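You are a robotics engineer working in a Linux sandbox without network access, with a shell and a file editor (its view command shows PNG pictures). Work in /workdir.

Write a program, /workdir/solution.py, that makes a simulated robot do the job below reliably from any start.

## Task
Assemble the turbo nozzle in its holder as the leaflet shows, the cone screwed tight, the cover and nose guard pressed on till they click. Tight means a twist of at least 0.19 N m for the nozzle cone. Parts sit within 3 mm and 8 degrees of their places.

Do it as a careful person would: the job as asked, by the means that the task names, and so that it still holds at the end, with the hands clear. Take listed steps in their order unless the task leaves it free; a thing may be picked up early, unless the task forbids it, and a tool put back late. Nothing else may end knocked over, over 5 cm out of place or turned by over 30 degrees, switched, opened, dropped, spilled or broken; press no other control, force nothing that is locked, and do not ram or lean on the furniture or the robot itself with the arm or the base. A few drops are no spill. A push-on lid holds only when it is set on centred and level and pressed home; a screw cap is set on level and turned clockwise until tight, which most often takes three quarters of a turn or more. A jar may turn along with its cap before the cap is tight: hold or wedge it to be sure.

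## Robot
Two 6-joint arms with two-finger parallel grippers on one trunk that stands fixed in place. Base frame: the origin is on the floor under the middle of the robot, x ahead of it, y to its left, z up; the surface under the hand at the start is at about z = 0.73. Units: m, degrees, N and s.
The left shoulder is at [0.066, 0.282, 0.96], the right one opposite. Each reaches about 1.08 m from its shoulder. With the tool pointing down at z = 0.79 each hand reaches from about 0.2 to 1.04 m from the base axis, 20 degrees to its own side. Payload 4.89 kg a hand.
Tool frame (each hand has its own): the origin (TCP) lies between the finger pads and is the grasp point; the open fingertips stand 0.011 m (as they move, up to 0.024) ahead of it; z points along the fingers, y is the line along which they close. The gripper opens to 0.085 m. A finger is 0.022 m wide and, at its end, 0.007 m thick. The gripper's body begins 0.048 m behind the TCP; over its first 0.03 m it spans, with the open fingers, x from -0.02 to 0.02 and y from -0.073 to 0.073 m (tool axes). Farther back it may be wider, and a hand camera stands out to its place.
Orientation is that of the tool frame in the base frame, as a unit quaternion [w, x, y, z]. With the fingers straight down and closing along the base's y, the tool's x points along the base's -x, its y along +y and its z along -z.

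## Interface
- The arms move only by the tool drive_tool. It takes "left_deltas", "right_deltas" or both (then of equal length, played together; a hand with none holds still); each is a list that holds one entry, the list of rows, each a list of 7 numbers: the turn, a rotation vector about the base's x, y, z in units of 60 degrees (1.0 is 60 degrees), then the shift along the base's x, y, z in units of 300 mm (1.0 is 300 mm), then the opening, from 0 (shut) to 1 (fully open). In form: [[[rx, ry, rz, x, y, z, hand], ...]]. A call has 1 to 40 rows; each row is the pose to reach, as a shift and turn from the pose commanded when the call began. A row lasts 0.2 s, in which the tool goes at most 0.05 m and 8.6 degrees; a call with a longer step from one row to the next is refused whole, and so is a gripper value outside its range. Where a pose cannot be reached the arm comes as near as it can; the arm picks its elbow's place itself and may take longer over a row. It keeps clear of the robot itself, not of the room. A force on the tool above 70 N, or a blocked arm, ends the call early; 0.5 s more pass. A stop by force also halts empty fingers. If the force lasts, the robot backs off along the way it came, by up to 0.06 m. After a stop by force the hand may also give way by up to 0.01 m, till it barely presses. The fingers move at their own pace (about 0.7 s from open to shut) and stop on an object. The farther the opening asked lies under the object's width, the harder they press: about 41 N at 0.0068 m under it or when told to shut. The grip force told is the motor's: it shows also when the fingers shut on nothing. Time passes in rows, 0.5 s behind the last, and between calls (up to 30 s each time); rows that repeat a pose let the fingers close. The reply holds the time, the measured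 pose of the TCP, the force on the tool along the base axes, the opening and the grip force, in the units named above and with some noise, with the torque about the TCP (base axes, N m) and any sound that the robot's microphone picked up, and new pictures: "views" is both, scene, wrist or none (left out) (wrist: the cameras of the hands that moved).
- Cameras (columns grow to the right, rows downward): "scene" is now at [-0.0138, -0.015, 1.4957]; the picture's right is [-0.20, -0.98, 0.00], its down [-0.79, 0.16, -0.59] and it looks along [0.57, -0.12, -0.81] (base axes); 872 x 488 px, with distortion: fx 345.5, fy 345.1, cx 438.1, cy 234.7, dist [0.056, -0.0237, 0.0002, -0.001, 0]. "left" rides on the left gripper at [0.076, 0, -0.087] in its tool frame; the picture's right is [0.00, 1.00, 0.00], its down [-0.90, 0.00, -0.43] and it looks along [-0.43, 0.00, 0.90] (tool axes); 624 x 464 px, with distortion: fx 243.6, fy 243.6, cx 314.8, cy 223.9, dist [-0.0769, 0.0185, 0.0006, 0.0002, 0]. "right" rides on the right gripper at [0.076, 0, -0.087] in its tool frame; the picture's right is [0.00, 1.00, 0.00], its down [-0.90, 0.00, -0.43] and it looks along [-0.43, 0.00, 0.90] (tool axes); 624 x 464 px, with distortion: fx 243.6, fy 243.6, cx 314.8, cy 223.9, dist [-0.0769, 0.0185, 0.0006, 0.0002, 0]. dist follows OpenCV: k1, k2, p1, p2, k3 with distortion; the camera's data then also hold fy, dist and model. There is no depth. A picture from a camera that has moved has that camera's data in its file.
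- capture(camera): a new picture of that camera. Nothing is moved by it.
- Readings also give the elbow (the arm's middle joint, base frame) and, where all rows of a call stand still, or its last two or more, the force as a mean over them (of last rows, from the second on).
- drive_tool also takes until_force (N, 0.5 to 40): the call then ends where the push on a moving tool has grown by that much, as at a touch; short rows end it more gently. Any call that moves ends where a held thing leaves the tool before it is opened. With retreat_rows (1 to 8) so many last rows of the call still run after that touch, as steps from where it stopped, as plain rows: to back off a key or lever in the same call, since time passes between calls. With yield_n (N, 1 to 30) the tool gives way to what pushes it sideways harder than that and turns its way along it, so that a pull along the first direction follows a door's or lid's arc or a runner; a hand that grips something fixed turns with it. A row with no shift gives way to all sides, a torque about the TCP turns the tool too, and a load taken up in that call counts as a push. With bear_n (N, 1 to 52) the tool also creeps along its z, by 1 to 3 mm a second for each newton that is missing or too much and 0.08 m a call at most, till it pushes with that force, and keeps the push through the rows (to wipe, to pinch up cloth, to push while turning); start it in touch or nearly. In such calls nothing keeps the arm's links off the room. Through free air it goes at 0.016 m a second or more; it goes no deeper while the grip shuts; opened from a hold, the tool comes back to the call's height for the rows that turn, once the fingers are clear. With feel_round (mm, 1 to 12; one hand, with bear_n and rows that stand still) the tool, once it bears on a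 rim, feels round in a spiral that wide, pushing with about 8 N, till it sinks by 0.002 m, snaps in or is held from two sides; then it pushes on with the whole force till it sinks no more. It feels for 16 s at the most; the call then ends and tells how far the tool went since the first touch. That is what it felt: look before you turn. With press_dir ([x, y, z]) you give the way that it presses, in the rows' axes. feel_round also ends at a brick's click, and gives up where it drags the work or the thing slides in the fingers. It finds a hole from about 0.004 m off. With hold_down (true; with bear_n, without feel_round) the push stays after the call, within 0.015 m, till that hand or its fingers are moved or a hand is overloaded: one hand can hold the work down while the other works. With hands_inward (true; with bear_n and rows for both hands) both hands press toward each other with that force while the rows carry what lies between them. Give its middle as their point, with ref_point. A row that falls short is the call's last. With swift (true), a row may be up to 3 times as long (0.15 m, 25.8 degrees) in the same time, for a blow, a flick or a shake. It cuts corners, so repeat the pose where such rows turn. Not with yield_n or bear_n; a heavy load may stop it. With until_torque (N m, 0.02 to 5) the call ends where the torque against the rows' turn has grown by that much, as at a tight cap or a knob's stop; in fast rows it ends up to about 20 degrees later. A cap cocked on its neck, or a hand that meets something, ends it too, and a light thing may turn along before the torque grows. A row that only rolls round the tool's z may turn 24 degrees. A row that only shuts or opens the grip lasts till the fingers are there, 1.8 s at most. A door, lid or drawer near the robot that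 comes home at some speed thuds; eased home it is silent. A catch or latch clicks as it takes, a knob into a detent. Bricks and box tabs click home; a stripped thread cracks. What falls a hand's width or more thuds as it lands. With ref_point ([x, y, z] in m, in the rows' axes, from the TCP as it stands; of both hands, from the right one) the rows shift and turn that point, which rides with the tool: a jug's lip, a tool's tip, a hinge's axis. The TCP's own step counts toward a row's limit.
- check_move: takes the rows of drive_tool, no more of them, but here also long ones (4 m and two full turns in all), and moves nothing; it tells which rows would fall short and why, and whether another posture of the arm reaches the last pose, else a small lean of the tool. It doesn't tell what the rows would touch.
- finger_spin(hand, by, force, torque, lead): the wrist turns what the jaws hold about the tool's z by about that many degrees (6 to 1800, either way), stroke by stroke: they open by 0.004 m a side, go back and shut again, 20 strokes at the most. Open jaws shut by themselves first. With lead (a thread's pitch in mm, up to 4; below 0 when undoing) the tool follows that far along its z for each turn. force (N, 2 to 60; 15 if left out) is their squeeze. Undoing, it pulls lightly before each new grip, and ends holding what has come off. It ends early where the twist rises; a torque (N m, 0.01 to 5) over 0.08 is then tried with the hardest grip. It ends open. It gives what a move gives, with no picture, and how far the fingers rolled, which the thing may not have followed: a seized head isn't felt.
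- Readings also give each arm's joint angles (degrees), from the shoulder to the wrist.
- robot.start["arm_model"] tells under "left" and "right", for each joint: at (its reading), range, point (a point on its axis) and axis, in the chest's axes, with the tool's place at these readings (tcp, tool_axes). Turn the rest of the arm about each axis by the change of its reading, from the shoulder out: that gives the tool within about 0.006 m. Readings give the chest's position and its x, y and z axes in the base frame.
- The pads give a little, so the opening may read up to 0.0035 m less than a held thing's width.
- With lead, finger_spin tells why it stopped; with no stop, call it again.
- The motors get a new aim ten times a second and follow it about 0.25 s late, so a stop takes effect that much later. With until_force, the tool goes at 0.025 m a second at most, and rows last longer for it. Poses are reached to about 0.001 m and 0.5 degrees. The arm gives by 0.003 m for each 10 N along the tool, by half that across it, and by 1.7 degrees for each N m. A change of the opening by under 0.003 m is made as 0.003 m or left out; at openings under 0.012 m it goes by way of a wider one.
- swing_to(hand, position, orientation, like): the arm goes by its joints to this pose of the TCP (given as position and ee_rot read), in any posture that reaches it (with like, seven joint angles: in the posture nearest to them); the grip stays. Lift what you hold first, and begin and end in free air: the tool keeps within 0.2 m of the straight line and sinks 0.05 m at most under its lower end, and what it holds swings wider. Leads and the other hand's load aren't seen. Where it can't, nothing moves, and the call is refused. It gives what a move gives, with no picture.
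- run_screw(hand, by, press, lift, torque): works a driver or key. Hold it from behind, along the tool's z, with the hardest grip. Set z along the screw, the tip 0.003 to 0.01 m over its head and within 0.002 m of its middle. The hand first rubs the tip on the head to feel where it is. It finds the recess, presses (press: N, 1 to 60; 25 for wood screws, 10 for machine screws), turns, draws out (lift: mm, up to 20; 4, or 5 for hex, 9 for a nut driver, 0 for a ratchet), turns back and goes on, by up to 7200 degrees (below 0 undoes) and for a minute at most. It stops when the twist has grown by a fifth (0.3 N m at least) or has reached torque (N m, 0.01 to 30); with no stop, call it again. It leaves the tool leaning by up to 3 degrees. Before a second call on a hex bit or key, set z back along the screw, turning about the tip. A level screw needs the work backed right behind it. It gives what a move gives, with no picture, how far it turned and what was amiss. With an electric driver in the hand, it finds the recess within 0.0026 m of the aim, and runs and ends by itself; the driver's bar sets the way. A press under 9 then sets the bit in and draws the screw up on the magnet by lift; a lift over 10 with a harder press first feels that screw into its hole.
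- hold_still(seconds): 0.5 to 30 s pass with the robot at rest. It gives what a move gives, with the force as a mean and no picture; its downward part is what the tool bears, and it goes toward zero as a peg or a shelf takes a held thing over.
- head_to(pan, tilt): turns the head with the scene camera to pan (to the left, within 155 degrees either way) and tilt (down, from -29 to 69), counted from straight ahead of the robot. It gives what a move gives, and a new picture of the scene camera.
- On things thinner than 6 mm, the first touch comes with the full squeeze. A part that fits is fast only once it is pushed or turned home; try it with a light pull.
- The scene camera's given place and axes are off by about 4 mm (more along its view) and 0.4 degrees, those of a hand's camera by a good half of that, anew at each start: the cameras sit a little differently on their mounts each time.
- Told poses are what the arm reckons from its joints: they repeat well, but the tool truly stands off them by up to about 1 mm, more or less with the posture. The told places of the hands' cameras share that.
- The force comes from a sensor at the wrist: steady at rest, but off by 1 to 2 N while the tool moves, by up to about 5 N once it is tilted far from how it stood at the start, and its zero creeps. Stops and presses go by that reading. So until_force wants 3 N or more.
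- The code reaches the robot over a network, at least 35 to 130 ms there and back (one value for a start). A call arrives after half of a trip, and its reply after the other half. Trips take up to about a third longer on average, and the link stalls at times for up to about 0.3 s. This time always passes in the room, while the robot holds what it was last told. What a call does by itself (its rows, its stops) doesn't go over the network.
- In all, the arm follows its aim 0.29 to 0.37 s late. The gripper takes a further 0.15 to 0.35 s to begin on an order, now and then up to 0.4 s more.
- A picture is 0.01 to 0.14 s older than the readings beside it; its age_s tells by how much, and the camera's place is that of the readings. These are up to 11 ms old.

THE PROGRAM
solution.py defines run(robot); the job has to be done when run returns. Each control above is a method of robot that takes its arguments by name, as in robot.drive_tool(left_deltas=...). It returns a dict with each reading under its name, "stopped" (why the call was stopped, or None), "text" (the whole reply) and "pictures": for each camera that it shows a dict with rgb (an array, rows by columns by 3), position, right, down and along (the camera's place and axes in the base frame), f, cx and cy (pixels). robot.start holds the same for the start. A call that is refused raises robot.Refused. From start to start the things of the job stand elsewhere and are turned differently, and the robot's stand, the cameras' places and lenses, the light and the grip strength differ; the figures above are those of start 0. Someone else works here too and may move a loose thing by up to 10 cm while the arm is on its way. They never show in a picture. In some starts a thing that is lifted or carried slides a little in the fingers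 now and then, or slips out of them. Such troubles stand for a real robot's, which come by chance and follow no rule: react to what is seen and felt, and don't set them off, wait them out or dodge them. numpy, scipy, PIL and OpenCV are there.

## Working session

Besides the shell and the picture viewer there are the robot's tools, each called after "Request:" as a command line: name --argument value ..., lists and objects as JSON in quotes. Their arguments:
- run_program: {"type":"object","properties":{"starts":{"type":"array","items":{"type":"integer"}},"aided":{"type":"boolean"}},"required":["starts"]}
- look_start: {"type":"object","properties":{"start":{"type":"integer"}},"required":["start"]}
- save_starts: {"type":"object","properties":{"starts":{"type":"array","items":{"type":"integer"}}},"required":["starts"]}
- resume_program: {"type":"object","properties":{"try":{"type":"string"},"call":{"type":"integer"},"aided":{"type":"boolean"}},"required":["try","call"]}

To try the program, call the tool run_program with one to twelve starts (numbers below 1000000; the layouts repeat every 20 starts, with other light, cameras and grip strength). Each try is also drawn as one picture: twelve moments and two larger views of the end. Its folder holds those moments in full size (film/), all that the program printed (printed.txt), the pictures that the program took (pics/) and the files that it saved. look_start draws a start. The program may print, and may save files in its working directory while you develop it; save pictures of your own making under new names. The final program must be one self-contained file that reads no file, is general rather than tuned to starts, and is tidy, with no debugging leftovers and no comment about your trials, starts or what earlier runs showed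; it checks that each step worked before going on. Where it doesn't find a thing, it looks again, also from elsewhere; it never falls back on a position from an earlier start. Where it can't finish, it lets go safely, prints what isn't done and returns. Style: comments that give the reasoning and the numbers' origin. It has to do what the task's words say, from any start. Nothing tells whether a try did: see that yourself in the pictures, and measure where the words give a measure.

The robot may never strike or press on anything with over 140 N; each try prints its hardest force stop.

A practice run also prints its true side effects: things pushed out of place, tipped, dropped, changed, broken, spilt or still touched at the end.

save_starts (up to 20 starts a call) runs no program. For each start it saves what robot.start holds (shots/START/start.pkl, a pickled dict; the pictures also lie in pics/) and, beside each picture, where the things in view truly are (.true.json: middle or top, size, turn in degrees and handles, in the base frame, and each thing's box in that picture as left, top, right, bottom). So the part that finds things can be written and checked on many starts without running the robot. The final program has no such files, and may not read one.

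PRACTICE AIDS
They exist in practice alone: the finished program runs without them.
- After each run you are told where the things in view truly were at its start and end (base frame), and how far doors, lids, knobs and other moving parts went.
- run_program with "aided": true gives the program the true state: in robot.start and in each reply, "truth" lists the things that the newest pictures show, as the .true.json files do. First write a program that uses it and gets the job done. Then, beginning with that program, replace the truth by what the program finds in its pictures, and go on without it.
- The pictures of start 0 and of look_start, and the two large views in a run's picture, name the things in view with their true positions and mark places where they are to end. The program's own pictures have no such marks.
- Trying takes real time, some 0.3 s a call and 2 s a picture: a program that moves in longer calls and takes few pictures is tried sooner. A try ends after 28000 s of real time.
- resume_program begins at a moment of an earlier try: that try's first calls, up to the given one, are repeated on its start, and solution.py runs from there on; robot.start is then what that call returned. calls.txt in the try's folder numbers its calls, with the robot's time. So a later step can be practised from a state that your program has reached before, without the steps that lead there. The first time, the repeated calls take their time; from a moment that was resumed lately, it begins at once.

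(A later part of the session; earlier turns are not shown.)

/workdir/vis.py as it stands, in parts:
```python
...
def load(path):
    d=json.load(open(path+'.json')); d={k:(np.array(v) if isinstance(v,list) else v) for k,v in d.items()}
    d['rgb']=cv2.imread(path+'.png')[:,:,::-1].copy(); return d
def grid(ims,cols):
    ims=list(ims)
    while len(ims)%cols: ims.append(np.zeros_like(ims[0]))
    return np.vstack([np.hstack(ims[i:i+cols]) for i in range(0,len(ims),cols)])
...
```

View /workdir/v/a.png

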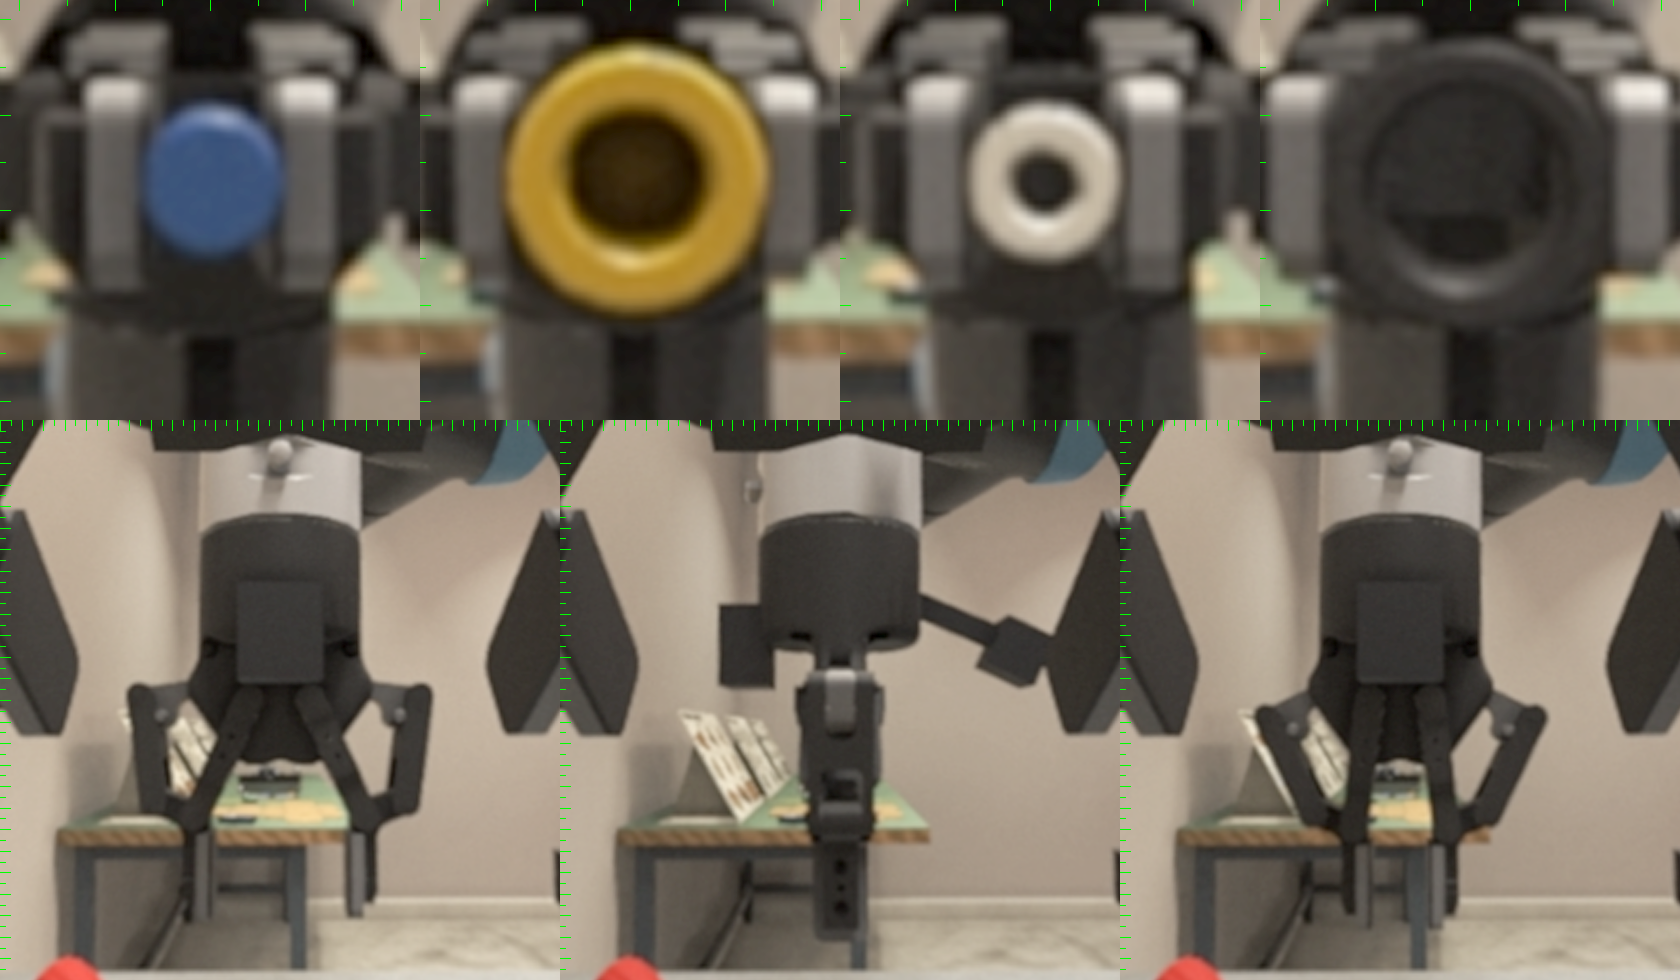

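```bash
cd /workdir; ls; ls src runs; cat src/a_geom.py; cat exp_core.py; cat devlog.py; cat build_exp.sh
```

```text
build_exp.sh
devlog.py
e1.py
e2.py
e3.py
e4.py
e5.py
e6.py
e7.py
e8.py
e9.py
exp_core.py
exp_vis.py
lib0.py
pics
runs
shots
solution.py
src
start0
t_body.py
t_fit.py
t_prof.py
t_prof2.py
v
vis.py
runs:
002_start0
003_start0
004_start0
005_start0
006_start0
007_start0
008_start0
009_start0
010_start0
011_start0
012_start0
013_start0
014_start0
015_start0

src:
a_geom.py
import cv2
import numpy as np
from scipy.spatial.transform import Rotation

MM = 0.001
UP = np.array([0.0, 0.0, 1.0])
DOWN = np.diag([-1.0, 1.0, -1.0])  # tool axes: fingers down, camera on the robot's side


# ---------------------------------------------------------------- geometry

def turn(axis, degrees):
    return Rotation.from_rotvec(np.asarray(axis, float) * np.radians(degrees)).as_matrix()


def unit(v):
    return v / np.linalg.norm(v, axis=-1, keepdims=True)


def heading(degrees):
    return np.array([np.cos(np.radians(degrees)), np.sin(np.radians(degrees)), 0.0])


def bearing(v):
    return np.degrees(np.arctan2(v[1], v[0]))


def wrap(degrees):
    return (degrees + 180.0) % 360.0 - 180.0


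def angle(a, b):
    return np.degrees(np.arccos(np.clip(unit(a) @ unit(b), -1.0, 1.0)))


def apart(a, b):
    """Distance as seen from above."""
    return float(np.hypot(a[0] - b[0], a[1] - b[1]))


def frame(axis):
    """Any right-handed axes whose z is the given one."""
    x = unit(np.cross([0.0, 1.0, 0.0] if abs(axis[1]) < 0.9 else [1.0, 0.0, 0.0], axis))
    return np.c_[x, np.cross(axis, x), axis]


class Solid:
    """A turned part, given by its section: (radius, height) corners in mm, anticlockwise."""

    def __init__(self, section):
        self.section = np.array(section, float) * MM
        self.radius, self.height = self.section.max(0)
        step = np.roll(self.section, -1, 0) - self.section
        self.normals = unit(np.c_[step[:, 1], -step[:, 0]])
        self.cell = 0.1 * MM
        self.filled = np.zeros((int(self.height / self.cell) + 5, int(self.radius / self.cell) + 5), np.uint8)
        cv2.fillPoly(self.filled, [np.round(self.section / self.cell + [0, 1]).astype(np.int32)], 1)

    def hides(self, points, eye):
        """Which points (own axes) the solid screens from the eye."""
        reach = np.arange(0.6 * MM, np.hypot(2 * self.radius, self.height), 0.7 * MM)
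        ray = points[:, None] + unit(eye - points)[:, None] * reach[:, None]
        col = np.minimum(np.hypot(ray[..., 0], ray[..., 1]) / self.cell + 0.5, self.filled.shape[1] - 1)
        row = np.clip(ray[..., 2] / self.cell + 1.5, 0, self.filled.shape[0] - 1)
        return self.filled[row.astype(int), col.astype(int)].any(1)

    def edges(self, eye, spacing):
        """Points and tangents (own axes) of the rims and flanks that show as edges from the eye."""
        points, tangents, outward = [], [], []
        off, towards = np.hypot(eye[0], eye[1]), np.arctan2(eye[1], eye[0])
        for i, (r, z) in enumerate(self.section):
            before, after = self.normals[i - 1], self.normals[i]
            r2, z2 = self.section[(i + 1) % len(self.section)]
            if r > 0 and before[0] * after[1] - before[1] * after[0] > 0:
                a = np.linspace(0, 2 * np.pi, max(12, int(2 * np.pi * r / spacing)), endpoint=False)
                ring = np.c_[np.cos(a), np.sin(a)]
                facing = [n[0] * (ring @ eye[:2] - r) + n[1] * (eye[2] - z) > 0 for n in (before, after)]
                sharp = before @ after < 0.5  # a blunt corner shows only against what lies behind it
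                ring = ring[(facing[0] | facing[1]) if sharp else (facing[0] ^ facing[1])]
                mid = unit(before + after)
                points.append(np.c_[r * ring, np.full(len(ring), z)])
                tangents.append(np.c_[-ring[:, 1], ring[:, 0], np.zeros(len(ring))])
                outward.append(np.c_[mid[0] * ring, np.full(len(ring), mid[1])])
            grazing = after[0] * r + after[1] * (z - eye[2])
            if r > 0 and after[0] > 0.1 and abs(grazing) < after[0] * off:
                count = max(1, int(np.hypot(r2 - r, z2 - z) / spacing))
                s = (np.arange(count)[:, None] + 0.5) / count
                for a in towards + np.array([-1, 1]) * np.arccos(grazing / (after[0] * off)):
                    spoke = np.array([[np.cos(a), np.sin(a), 0.0], UP])
                    points.append(([r, z] + s * [r2 - r, z2 - z]) @ spoke)
                    tangents.append(np.tile(unit(np.array([r2 - r, z2 - z]) @ spoke), (count, 1)))
                    outward.append(np.tile(after @ spoke, (count, 1)))
        points, tangents, outward = map(np.vstack, (points, tangents, outward))
        seen = ~self.hides(points + 0.2 * MM * outward, eye)
        return points[seen], tangents[seen]
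from scipy.optimize import least_squares
_NOTES=[]
np.set_printoptions(precision=2,suppress=True,linewidth=200)
def note(*a): _NOTES.append(' '.join(str(x) for x in a))
def q2R(q): return Rotation.from_quat([q[1],q[2],q[3],q[0]]).as_matrix()
def att(yaw,pitch=0): return turn(UP,yaw)@turn([0,1,0],pitch)@DOWN
MR=Rotation.from_euler('xyz',[-25.44,0,90],degrees=True).as_matrix(); MT=np.array([.0755,0,-.0875])
def tip(w): return np.interp(w,[0,.025,.051,.07,.085],[.024,.0238,.0209,.0165,.0108])
class Drop(Exception): pass
class Arm:
    def __init__(s,robot,side):
        s.r=robot; s.side=side; s.take(robot.start); s.aim=s.p.copy(); s.aimR=s.R.copy(); s.grip=1.0
        s.yaw=wrap(bearing(-s.R[:,0])); s.pitch=0
    def take(s,d):
        s.d=d; h=s.side; s.p=np.array(d[h+'_position']); s.R=q2R(d[h+'_ee_rot']); s.w=d[h+'_opening']; s.F=np.array(d[h+'_force']); s.M=np.array(d[h+'_torque'])
        return d
    def go(s,p=None,yaw=None,pitch=None,w=None,step=.04,deg=8,hold=2,look=False,**kw):
        p=s.aim if p is None else np.array(p,float); yaw=s.yaw if yaw is None else yaw; pitch=s.pitch if pitch is None else pitch
        if w is not None: s.grip=w/.085
        n=max(1,int(np.ceil(max(np.linalg.norm(p-s.aim)/step,np.hypot(yaw-s.yaw,pitch-s.pitch)/deg))))
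        rows=[]
        for k in list(range(1,n+1))+[n]*hold:
            f=k/n; R=att(s.yaw+(yaw-s.yaw)*f,s.pitch+(pitch-s.pitch)*f)
            rows.append([*(Rotation.from_matrix(R@s.aimR.T).as_rotvec(degrees=True)/60).tolist(),*((p-s.aim)*f/.3).tolist(),float(s.grip)])
        if look: kw['views']='wrist'
        d=s.take(s.r.drive_tool(**{s.side+'_deltas':[rows]},**kw))
        s.aim=p.copy(); s.aimR=att(yaw,pitch); s.yaw=yaw; s.pitch=pitch
        if d['stopped'] or 'bear_n' in kw or 'yield_n' in kw:
            s.aim=s.p.copy(); s.aimR=s.R.copy(); s.yaw=yaw+wrap(bearing(s.R[:,1])-90-yaw)
        if d['stopped'] and 'left the tool' in d['stopped']: s.st('DROP'); raise Drop()
        return d
    def exact(s,p,n=4,**kw):
        p=np.array(p,float); s.go(p,**kw); e=[(s.p-p)*1e3]
        for i in range(n):
            if np.linalg.norm((s.p-p)[:2])<.0002: break
            s.aim=s.p.copy(); s.go(p); e.append((s.p-p)*1e3)
        note('exact',*e)
    def st(s,tag=''):
        extra=[l for l in s.d['text'].split('\n') if not l.startswith(('time_s','left_','right_','chest','head','left joints','right joints'))]
        note(tag,s.p*1e3,'F',s.F,'M',s.M,'w',s.w,s.d[s.side+'_grasp_force'],extra)
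def truth(robot,n):
    d=robot.capture(camera='scene')
    for t in d['truth']:
        if t['name']==n: return t
# ---- development harness: logs every call ----
import pickle as _pk, time as _time
class _Log:
    def __init__(s,r): s._r=r; s.start=r.start; s.Refused=r.Refused; s.log=[('start',{},r.start)]
    def __getattr__(s,n):
        f=getattr(s._r,n)
        def g(**k):
            try: v=f(**k)
            except s.Refused as e:
                s.log.append((n,k,{'refused':str(e)})); raise
            s.log.append((n,k,v)); return v
        return g
_run0=run
def run(robot):
    r=_Log(robot)
    try: _run0(r)
    finally:
        _pk.dump(r.log,open('log.pkl','wb'))
        if '_NOTES' in globals(): open('notes.txt','w').write('\n'.join(_NOTES))
cat src/a_geom.py exp_core.py exp_vis.py $1 devlog.py > solution.py
```

```bash
cd /workdir; cat exp_vis.py; cat vis.py; cat t_body.py; ls e*.py; cat shots/0/pics/*scene*.true.json | head -c 5000
```

```text
SOL={'gauze filter':Solid([(0,0),(6.9,0),(6.9,24),(0,24)]),
'swirl insert':Solid([(7.5,0),(12.85,0),(12.85,16),(11.7,16.5),(11.7,22),(6.3,22),(6.3,16),(0,16),(0,14),(7.5,14)]),
'nose guard':Solid([(10.6,0),(14.9,0),(14.9,11.6),(10.6,11.6)]),
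'rotor':Solid([(0,0),(6,0),(6,8.2),(7.8,8.2),(7.8,28.3),(3.55,28.3),(3.55,35.6),(0,35.6)]),
'ceramic seat':Solid([(3.7,0),(7.9,0),(7.9,7.8),(3.7,7.8)]),
'nozzle cover':Solid([(21.5,0),(24.6,0),(24.6,18.3),(16.6,49),(16.6,57),(9.6,57),(9.6,64),(5,64),(5,56),(13,56),(21.5,20)]),
'nozzle cone':Solid([(16.5,0),(20.9,0),(20.9,27.7),(12.9,58),(12.9,66),(2.5,66),(2.5,62),(8.5,62),(16.5,30)])}
class View:
    def __init__(s,d,h,m):
        p=s.pic=d['pictures'][h]; C=Rotation.from_matrix(np.c_[p['right'],p['down'],p['along']]).as_matrix()
        s.TR=C@MR.T; s.Tt=np.array(d[h+'_position'])
        s.R=C@Rotation.from_rotvec(m[3:]*1e-2).as_matrix(); s.t=s.Tt+s.TR@(MT+m[:3]*1e-3)
        s.f3=cv2.GaussianBlur(p['rgb'].astype(np.float32)@np.array([[.33,.5,.4],[.34,-.5,.4],[.33,0,-.8]],np.float32),(0,0),0.6)
    def proj(s,P):
        Q=(P-s.t)@s.R; x=Q[...,0]/Q[...,2]; y=Q[...,1]/Q[...,2]; p=s.pic
        k1,k2,p1,p2,k3=p['dist'];r2=x*x+y*y;g=1+k1*r2+k2*r2*r2
        return np.stack([p['f']*(x*g+2*p1*x*y+p2*(r2+2*x*x))+p['cx'],p['fy']*(y*g+p1*(r2+2*y*y)+2*p2*x*y)+p['cy']],-1)
    def search(s,P,Tn,L):
        uv=s.proj(P); t=unit(s.proj(P+1e-4*Tn)-uv); n=np.c_[-t[:,1],t[:,0]]
        u=np.arange(-L-1,L+1.01,.25)
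        q=(uv[:,None]+n[:,None]*u[:,None]).astype(np.float32)
        c=cv2.remap(s.f3,q[...,0],q[...,1],cv2.INTER_CUBIC)
        g=np.linalg.norm(c[:,4:]-c[:,:-4],axis=2); u=u[2:-2]
        pk=(g[:,1:-1]>=g[:,:-2])&(g[:,1:-1]>g[:,2:])
        sc=np.sqrt(g[:,1:-1])*pk*np.exp(-.5*(u[1:-1]/L)**2)
        k=sc.argmax(1)+1; i=np.arange(len(k))
        a,b,c=g[i,k-1],g[i,k],g[i,k+1]
        off=u[k]+.25*np.clip(.5*(a-c)/np.minimum(a-2*b+c,-1e-6),-1,1)
        return uv+n*off[:,None],n,np.minimum(b/15,1)*(sc.max(1)>0)
def fit(sol,V,pose,x,Ls=(5,4,3,2,1.5)):
    x=np.array(x,float); x0=x.copy()
    for L in Ls:
        R,t=pose(x); M=[]
        for v in V:
            P,Tn=sol.edges(R.T@(v.t-t),1e-3); M.append((P,*v.search(P@R.T+t,Tn@R.T,L)))
        def res(x):
            R,t=pose(x); return np.concatenate([((v.proj(P@R.T+t)-q)*n).sum(1)*w for v,(P,q,n,w) in zip(V,M)]+[.1*(x-x0)])
        o=least_squares(res,x,loss='soft_l1',f_scale=L/4); x=o.x
    return x
M0=np.array([-0.4,0.21,1.42,0.05,-0.25,-0.09]); Z0=.7294; B=np.array([.6046,-.06987])
def where(robot,n):
    return np.array(truth(robot,n)['centre'])
def pick(robot,a,n,bite,yaw=0,dia=None):
    sol=SOL[n]; h=sol.height; dia=dia or 2*sol.radius; w=min(dia+.018,.085)
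    c=where(robot,n)
    while 1:
        a.go([*a.aim[:2],max(a.aim[2],.91)]); a.go([*c[:2],.91],yaw,0,w)
        d=a.go([*c[:2],Z0+h+.024+.012],look=True,hold=3)
        t=[t for t in d['truth'] if t['name']==n]
        if t and apart(t[0]['centre'],c)<.002: break
        c=where(robot,n)
    x=fit(sol,[View(d,a.side,M0)],lambda x:(np.eye(3),np.array([x[0]*1e-3,x[1]*1e-3,Z0])),c[:2]*1e3)
    note(n,'seen',x,c*1e3)
    z=Z0+h-bite+tip(dia)
    a.go([*(x*1e-3),z],step=.02); a.st('at')
    a.go(w=max(dia-.008,0),hold=0); a.st('shut')
    off=np.r_[x*1e-3,Z0]-a.p; off-=a.R[:,1]*(off@a.R[:,1])
    d=a.go(a.aim+[0,0,.02],look=True,step=.01); a.st('lifted')
    v=View(d,a.side,M0)
    x=fit(sol,[v],lambda x:(np.eye(3),a.p+off+[x[0]*1e-3,x[1]*1e-3,0]),[0,0],(3,2,1.5)); note('off',off*1e3,'in hand',x)
    return off
def lie(p):
    a=heading(p[3])*np.sin(np.radians(102))+UP*np.cos(np.radians(102)); return frame(a),np.array(p[:3])*1e-3-a*.033
def flip(robot,a,n,spot,gz,p1=-40):
    sol=SOL[n]; dia=2*sol.radius
    while 1:
        t=truth(robot,n); c=np.array(t['centre']); yaw=wrap(t['yaw']+180)
        a.go([*a.aim[:2],max(a.aim[2],.91)]); a.go([*c[:2],.91],yaw,0,.08)
        d=a.go(np.array([*c[:2],.81])+heading(yaw)*.03,look=True,hold=3)
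        u=[t for t in d['truth'] if t['name']==n]
        if u and apart(u[0]['centre'],c)<.002: break
    x=fit(sol,[View(d,a.side,M0)],lambda x:lie([x[0],x[1],c[2]*1e3-.8,x[2]]),[*c[:2]*1e3,t['yaw']]); note(n,x)
    R,o=lie([x[0],x[1],c[2]*1e3-.8,x[2]]); g=o+R[:,2]*gz; yaw=wrap(x[2]+180)
    zt=att(yaw,p1)[:,2]; p=g-zt*(tip(dia)-.011)
    a.go(p+[0,0,.05],yaw,p1,dia+.02); a.go(p,step=.02,look=True); a.st('at')
    a.go(w=dia-.009,hold=0); a.st('shut')
    a.go(p+[0,0,.09],step=.02,look=True); a.st('up')
    p2=p1+102; zt=att(0,p2)[:,2]; q=np.array([*spot,Z0+gz])-zt*(tip(dia)-.011)
    a.go(q+[0,0,.09],0,p2); a.go(q+[0,0,.006],look=True,step=.02); a.st('over')
    a.go(q-[0,0,.008],step=.001,until_force=3,hold=0,look=True); a.st('touch'); note(q,[t for t in a.d['truth'] if t['name']==n])
    a.go(w=dia+.025,hold=0); a.go(a.aim-zt*.06+[0,0,.03],look=True);note([t for t in a.d['truth'] if t['name']==n])
    a.go([*spot,.91],0,0)
import numpy as np, cv2, pickle, json
def proj(pic,P):
    P=np.atleast_2d(P)-np.asarray(pic['position'])
    x=P@np.asarray(pic['right']);y=P@np.asarray(pic['down']);z=P@np.asarray(pic['along'])
    x=x/z;y=y/z
    k1,k2,p1,p2,k3=pic['dist'];r2=x*x+y*y;g=1+k1*r2+k2*r2*r2
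    xd=x*g+2*p1*x*y+p2*(r2+2*x*x);yd=y*g+p1*(r2+2*y*y)+2*p2*x*y
    return np.c_[pic['f']*xd+pic['cx'],pic['fy']*yd+pic['cy']]
def virt(pic,c,half=0.03,n=400,up=(0,0,1)):
    """perspective view centred on c, world-up upright; returns BGR with mm ticks (at c's depth)"""
    c=np.asarray(c,float); d=c-pic['position']; d/=np.linalg.norm(d)
    u=np.array(up,float); 
    if abs(u@d)>0.995: u=np.array([1.,0,0])
    r=np.cross(d,u); r/=np.linalg.norm(r); u=np.cross(r,d)
    g=(np.arange(n)+.5)/n*2*half-half
    X,Y=np.meshgrid(g,g)
    P=c+X.reshape(-1,1)*r-Y.reshape(-1,1)*u
    uv=proj(pic,P).astype(np.float32).reshape(n,n,2)
    im=cv2.remap(pic['rgb'][:,:,::-1].copy(),uv[...,0],uv[...,1],cv2.INTER_CUBIC)
    for m in range(-int(half*1000)//5*5,int(half*1000)+1,5):
        q=int(round((m/1000+half)/2/half*n)); L=10 if m%10==0 else 5
        cv2.line(im,(q,0),(q,L),(0,255,0),1); cv2.line(im,(0,q),(L,q),(0,255,0),1)
    return im
def load(path):
    d=json.load(open(path+'.json')); d={k:(np.array(v) if isinstance(v,list) else v) for k,v in d.items()}
    d['rgb']=cv2.imread(path+'.png')[:,:,::-1].copy(); return d
def grid(ims,cols):
    ims=list(ims)
    while len(ims)%cols: ims.append(np.zeros_like(ims[0]))
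    return np.vstack([np.hstack(ims[i:i+cols]) for i in range(0,len(ims),cols)])
def gam(im,g=0.7): return (255*(im/255.)**g).astype(np.uint8)
exec(open('t_fit.py').read())
L=pickle.load(open('runs/004_start0/log.pkl','rb'))
def body(x):
    rf,z0,z1,rt,zt,ch,ri,zf,rb=x
    return Solid([(0,z0),(rf,z0),(rf,z1),(rt,z1),(rt,zt-1.2),(rt-ch,zt),(ri,zt),(ri,zf),(rb,zf),(rb,z0+.5),(0,z0+.5)])
x0=np.array([21,24,28,16.5,39,.8,13.5,34,7.5])
ims=[]
for h in ('right','left'):
    V=[mk(d,h) for n,k,d in L if h in d.get('pictures',{})][1:13]
    th=np.r_[np.zeros(6),605,-70,730]
    sol=body(x0)
    for Ls in (5,4,3,2,1.5,1.5):
        M=[]
        for p in V:
            setm(p,th[:6]); t=th[6:]*1e-3
            P,Tn=sol.edges(p['position']-t,1e-3)
            keep=np.hypot(P[:,0],P[:,1])>0.015
            P,Tn=P[keep],Tn[keep]
            M.append((P,*search(p,P+t,Tn,Ls)))
        def res(th):
            r=[]
            for p,(P,q,n,w) in zip(V,M):
                setm(p,th[:6]); r.append(((proj(p,P+th[6:]*1e-3)-q)*n).sum(1)*w)
            return np.concatenate(r)
        o=least_squares(res,th,loss='cauchy',f_scale=Ls/4); th=o.x
    print(h,th,np.median(abs(o.fun)))
    # per-view offsets and per-ring residuals
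    for p,(P,q,n,w) in zip(V,M):
        setm(p,th[:6])
        f=lambda d:((proj(p,P+(th[6:]+[*d,0])*1e-3)-q)*n).sum(1)*w
        print(least_squares(f,[0,0],loss='cauchy',f_scale=.4).x,end=' ')
    print()
    ims+=[draw(V[i],sol,np.eye(3),th[6:]*1e-3,th[6:]*1e-3+[0,0,.03],.027,560) for i in (0,1,9)]
cv2.imwrite('v/a.png',grid(ims,3))
e1.py
e2.py
e3.py
e4.py
e5.py
e6.py
e7.py
e8.py
e9.py
exp_core.py
exp_vis.py
{"time_s": 0.0, "things": [{"name": "gauze filter", "centre": [0.414, -0.038, 0.742], "size": [0.014, 0.014, 0.025], "yaw": -161.0, "tilt": 0, "foot_top_z": [0.73, 0.755], "box": [412, 265, 418, 275]}, {"name": "swirl insert", "centre": [0.383, -0.12, 0.741], "size": [0.026, 0.026, 0.023], "yaw": 163.0, "tilt": 0, "foot_top_z": [0.73, 0.753], "box": [444, 269, 455, 283]}, {"name": "rotor", "centre": [0.672, 0.041, 0.748], "size": [0.016, 0.016, 0.037], "yaw": -49.0, "tilt": 0, "foot_top_z": [0.73, 0.767], "box": [370, 192, 377, 203]}, {"name": "ceramic seat", "centre": [0.731, -0.209, 0.734], "size": [0.016, 0.016, 0.009], "yaw": 115.0, "tilt": 0, "foot_top_z": [0.73, 0.739], "box": [451, 172, 456, 178]}, {"name": "nozzle cone", "centre": [0.526, -0.151, 0.749], "size": [0.042, 0.042, 0.067], "yaw": -177.0, "tilt": 102, "foot_top_z": [0.722, 0.777], "box": [439, 212, 457, 240]}, {"name": "nozzle cover", "centre": [0.634, -0.228, 0.752], "size": [0.05, 0.05, 0.065], "yaw": 144.0, "tilt": 102, "foot_top_z": [0.721, 0.783], "box": [459, 178, 480, 203]}, {"name": "nose guard", "centre": [0.403, 0.029, 0.736], "size": [0.03, 0.03, 0.013], "yaw": -118.0, "tilt": 0, "foot_top_z": [0.73, 0.743], "box": [383, 274, 395, 287]}, {"name": "leaflet", "centre": [0.879, 0.42, 0.863], "size": [0.42, 0.193, 0.265], "yaw": -90.0, "tilt": 0, "foot_top_z": [0.73, 0.995], "box": [107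, 68, 316, 202]}, {"name": "yellow tray", "centre": [0.605, 0.26, 0.741], "size": [0.1, 0.13, 0.022], "yaw": -90.0, "tilt": 0, "foot_top_z": [0.73, 0.752], "box": [271, 206, 314, 252]}, {"name": "nozzle inlet body", "centre": [0.605, -0.07, 0.751], "size": [0.042, 0.042, 0.035], "yaw": -90.0, "tilt": 0, "foot_top_z": [0.734, 0.769], "box": [407, 200, 422, 215]}, {"name": "light switch rocker", "centre": [0.984, 0.2, 1.193], "handles": [[0.984, 0.2, 1.173]], "moves": "turns", "axis": [0.0, -1.0, 0.0], "pivot": [0.985, 0.2, 1.193], "now": 7.0, "shut_open": [-7.0, 7.0], "box": [249, -24, 273, -13]}, {"name": "new piston", "centre": [0.545, 0.535, 0.752], "size": [0.018, 0.018, 0.044], "yaw": -90.0, "tilt": 0, "foot_top_z": [0.73, 0.774], "box": [165, 257, 183, 270]}, {"name": "rusty piston", "centre": [0.705, 0.605, 0.752], "size": [0.018, 0.018, 0.044], "yaw": -90.0, "tilt": 0, "foot_top_z": [0.73, 0.774], "box": [151, 210, 168, 225]}, {"name": "leaflet", "centre": [0.873, -0.112, 0.863], "size": [0.42, 0.193, 0.265], "yaw": -89.0, "tilt": 0, "foot_top_z": [0.73, 0.995], "box": [328, 51, 485, 179]}]}
```

```bash
cd /workdir; cat e7.py e8.py | head -120; python -c "
import pickle,numpy as np
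d=pickle.load(open('shots/0/start.pkl','rb'))
for k,v in d.items():
    if k not in('pictures','truth'): print(k,repr(v)[:2500])
print({k:(v if k!='rgb' else v.shape) for k,v in d['pictures']['scene'].items()})
"; cat runs/014_start0/printed.txt | head -30
```

```text
def run(robot):
    a=Arm(robot,'right'); a.grip=a.w/.085
    c=np.array([.4310,-.1998])
    for zt,ws in((.058,[22,19,17,15,13,10,6,0]),(.046,[36,33,30,27,24,20,15,10,0]),(.008,[50,46,42,38,34,30,26,22,15,0])):
        a.go([*c,.85],w=ws[0]*1e-3+.012)
        a.go([*c,Z0+zt+tip(ws[0]*1e-3)],step=.02)
        for w in ws:
            a.go(w=w*1e-3,hold=0,look=w in(ws[3],0)); note(zt,w,a.w,a.d['right_grasp_force'],a.F)
        a.go(w=ws[0]*1e-3+.012,hold=0,look=True); note([t for t in a.d['truth'] if t['name']=='nozzle cover'])
def run(robot):
    a=Arm(robot,'right'); a.grip=a.w/.085
    for n,bite,top,depth,dia in(('nozzle cover',.006,.096,.065,.018),('nose guard',.009,.106,.02,.03)):
        off=pick(robot,a,n,bite,dia=dia)
        p=np.r_[B-[.0002,0],Z0+top+.005]-off
        a.go([*a.aim[:2],p[2]+.005]);a.go([*p[:2],p[2]+.005]); a.go(p,step=.02,look=True); a.st('over')
        a.go(p-[0,0,depth],step=.002,until_force=3,look=True,hold=0); a.st('touch'); foot=a.p[2]+off[2]-Z0
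        note('foot',foot*1e3,[t for t in a.d['truth'] if t['name']==n])
        for i in range(14):
            a.go(a.aim-[0,0,.0015],hold=2); a.st('press')
            if a.F[2]>40 or 'click' in a.d['text']: break
        note('foot',(a.p[2]+off[2]-Z0)*1e3)
        a.go(a.p+[0,0,.001]); a.go(w=dia+.015,hold=0); a.st('open'); a.go(a.aim+[0,0,.03],look=True);  note([t for t in a.d['truth'] if t['name']==n])
stopped None
text 'time_s: 0.0\nleft_position: [0.7038, 0.3155, 1.0014]\nleft_ee_rot: [0.0, 0.0, 1.0, -0.001]\nleft_force: [0.0, 0.0, 0.0]\nleft_torque: [0.0, 0.0, 0.0]\nleft_opening: 0.0851\nleft_grasp_force: 0.1\nleft_joint angles: [-2.7, 22.4, 0.0, 83.9, 106.3, 89.9, -2.7]\nleft_elbow: [0.2221, 0.421, 1.3528]\nright_position: [0.5637, -0.2423, 1.0422]\nright_ee_rot: [-0.001, -0.001, 1.0, 0.001]\nright_force: [0.0, 0.0, 0.0]\nright_torque: [0.0, 0.0, 0.0]\nright_opening: 0.0851\nright_grasp_force: 0.1\nright_joint angles: [4.9, 5.1, 0.0, 99.5, 104.6, 89.9, 4.8]\nright_elbow: [0.0969, -0.41, 1.3831]\nchest position: [-0.0, -0.0001, 0.9599]\nchest axes: [[1.0, 0.0, 0.0], [0.0, 1.0, 0.0], [0.0, 0.0, 1.0]]\nhead pan, tilt: [-11.7, 54.1]'
time_s 0.0
left_position [0.7038, 0.3155, 1.0014]
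left_ee_rot [0.0, 0.0, 1.0, -0.001]
left_force [0.0, 0.0, 0.0]
left_torque [0.0, 0.0, 0.0]
left_opening 0.0851
left_grasp_force 0.1
left_joint angles [-2.7, 22.4, 0.0, 83.9, 106.3, 89.9, -2.7]
left_elbow [0.2221, 0.421, 1.3528]
right_position [0.5637, -0.2423, 1.0422]
right_ee_rot [-0.001, -0.001, 1.0, 0.001]
right_force [0.0, 0.0, 0.0]
right_torque [0.0, 0.0, 0.0]
right_opening 0.0851
right_grasp_force 0.1
right_joint angles [4.9, 5.1, 0.0, 99.5, 104.6, 89.9, 4.8]
right_elbow [0.0969, -0.41, 1.3831]
chest position [-0.0, -0.0001, 0.9599]
chest axes [[1.0, 0.0, 0.0], [0.0, 1.0, 0.0], [0.0, 0.0, 1.0]]
head pan, tilt [-11.7, 54.1]
arm_model {'left': {'at': [-2.66, 22.38, 0.0, 83.87, 106.26, 89.94, -2.65], 'range': [[-170.0, 170.0], [-95.0, 112.0], [0.0, 0.0], [2.0, 164.0], [-66.0, 273.0], [-170.0, 170.0], [-175.0, 175.0]], 'point': [[0.06, 0.42, 0.0], [0.0664, 0.2821, 0.0], [0.0664, 0.2821, 0.0], [0.222, 0.4205, 0.393], [0.5979, 0.4379, 0.2832], [0.6038, 0.3111, 0.2832], [0.7037, 0.3156, 0.1832]], 'axis': [[0.0, 0.0, -1.0], [-0.0463, 0.9989, 0.0], [0.0, 0.0, 0.0], [-0.0463, 0.9989, 0.0], [0.0463, -0.9989, 0.0], [0.9989, 0.0463, 0.0001], [-0.0002, 0.0011, 1.0]], 'slides': [False, False, False, False, False, False, False], 'tcp': [0.7037, 0.3154, 0.0412], 'tool_axes': [[-1.0, 0.0, -0.0002], [0.0, 1.0, -0.0011], [0.0002, -0.0011, -1.0]]}, 'right': {'at': [4.86, 5.13, 0.0, 99.51, 104.59, 89.88, 4.77], 'range': [[-170.0, 170.0], [-95.0, 112.0], [0.0, 0.0], [2.0, 164.0], [-66.0, 273.0], [-170.0, 170.0], [-175.0, 175.0]], 'point': [[0.06, -0.42, 0.0], [0.0483, -0.2825, 0.0], [0.0483, -0.2825, 0.0], [0.0973, -0.4098, 0.4233], [0.4752, -0.3777, 0.3242], [0.4644, -0.2512, 0.3242], [0.564, -0.2425, 0.2242]], 'axis': [[0.0, 0.0, 1.0], [-0.0847, 0.9964, 0.0], [0.0, 0.0, 0.0], [-0.0847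, 0.9964, 0.0], [0.0847, -0.9964, 0.0], [-0.9964, -0.0847, 0.0008], [-0.001, 0.002, -1.0]], 'slides': [False, False, False, False, False, False, False], 'tcp': [0.5638, -0.2422, 0.0821], 'tool_axes': [[-1.0, -0.0016, 0.001], [-0.0016, 1.0, 0.002], [-0.001, 0.002, -1.0]]}}
{'position': array([-0.0138, -0.015 ,  1.4957]), 'right': array([-0.2032, -0.9791,  0.    ]), 'down': array([-0.7932,  0.1646, -0.5863]), 'along': array([ 0.5741, -0.1191, -0.8101]), 'f': 345.5, 'cx': 438.1, 'cy': 234.7, 'fy': 345.1, 'dist': array([ 0.056 , -0.0237,  0.0002, -0.001 ,  0.    ]), 'model': 'radial', 'age_s': 0.1, 'rgb': (488, 872, 3)}
```

```bash
cd /workdir; python -c "
from vis import *
import glob
ims=[]
for s in (0,3,8,12):
    f=glob.glob(f'shots/{s}/pics/*scene.png')[0]; ims.append(cv2.imread(f))
cv2.imwrite('v/a.png',grid(ims,2))
"
```

```text
(no output)
```

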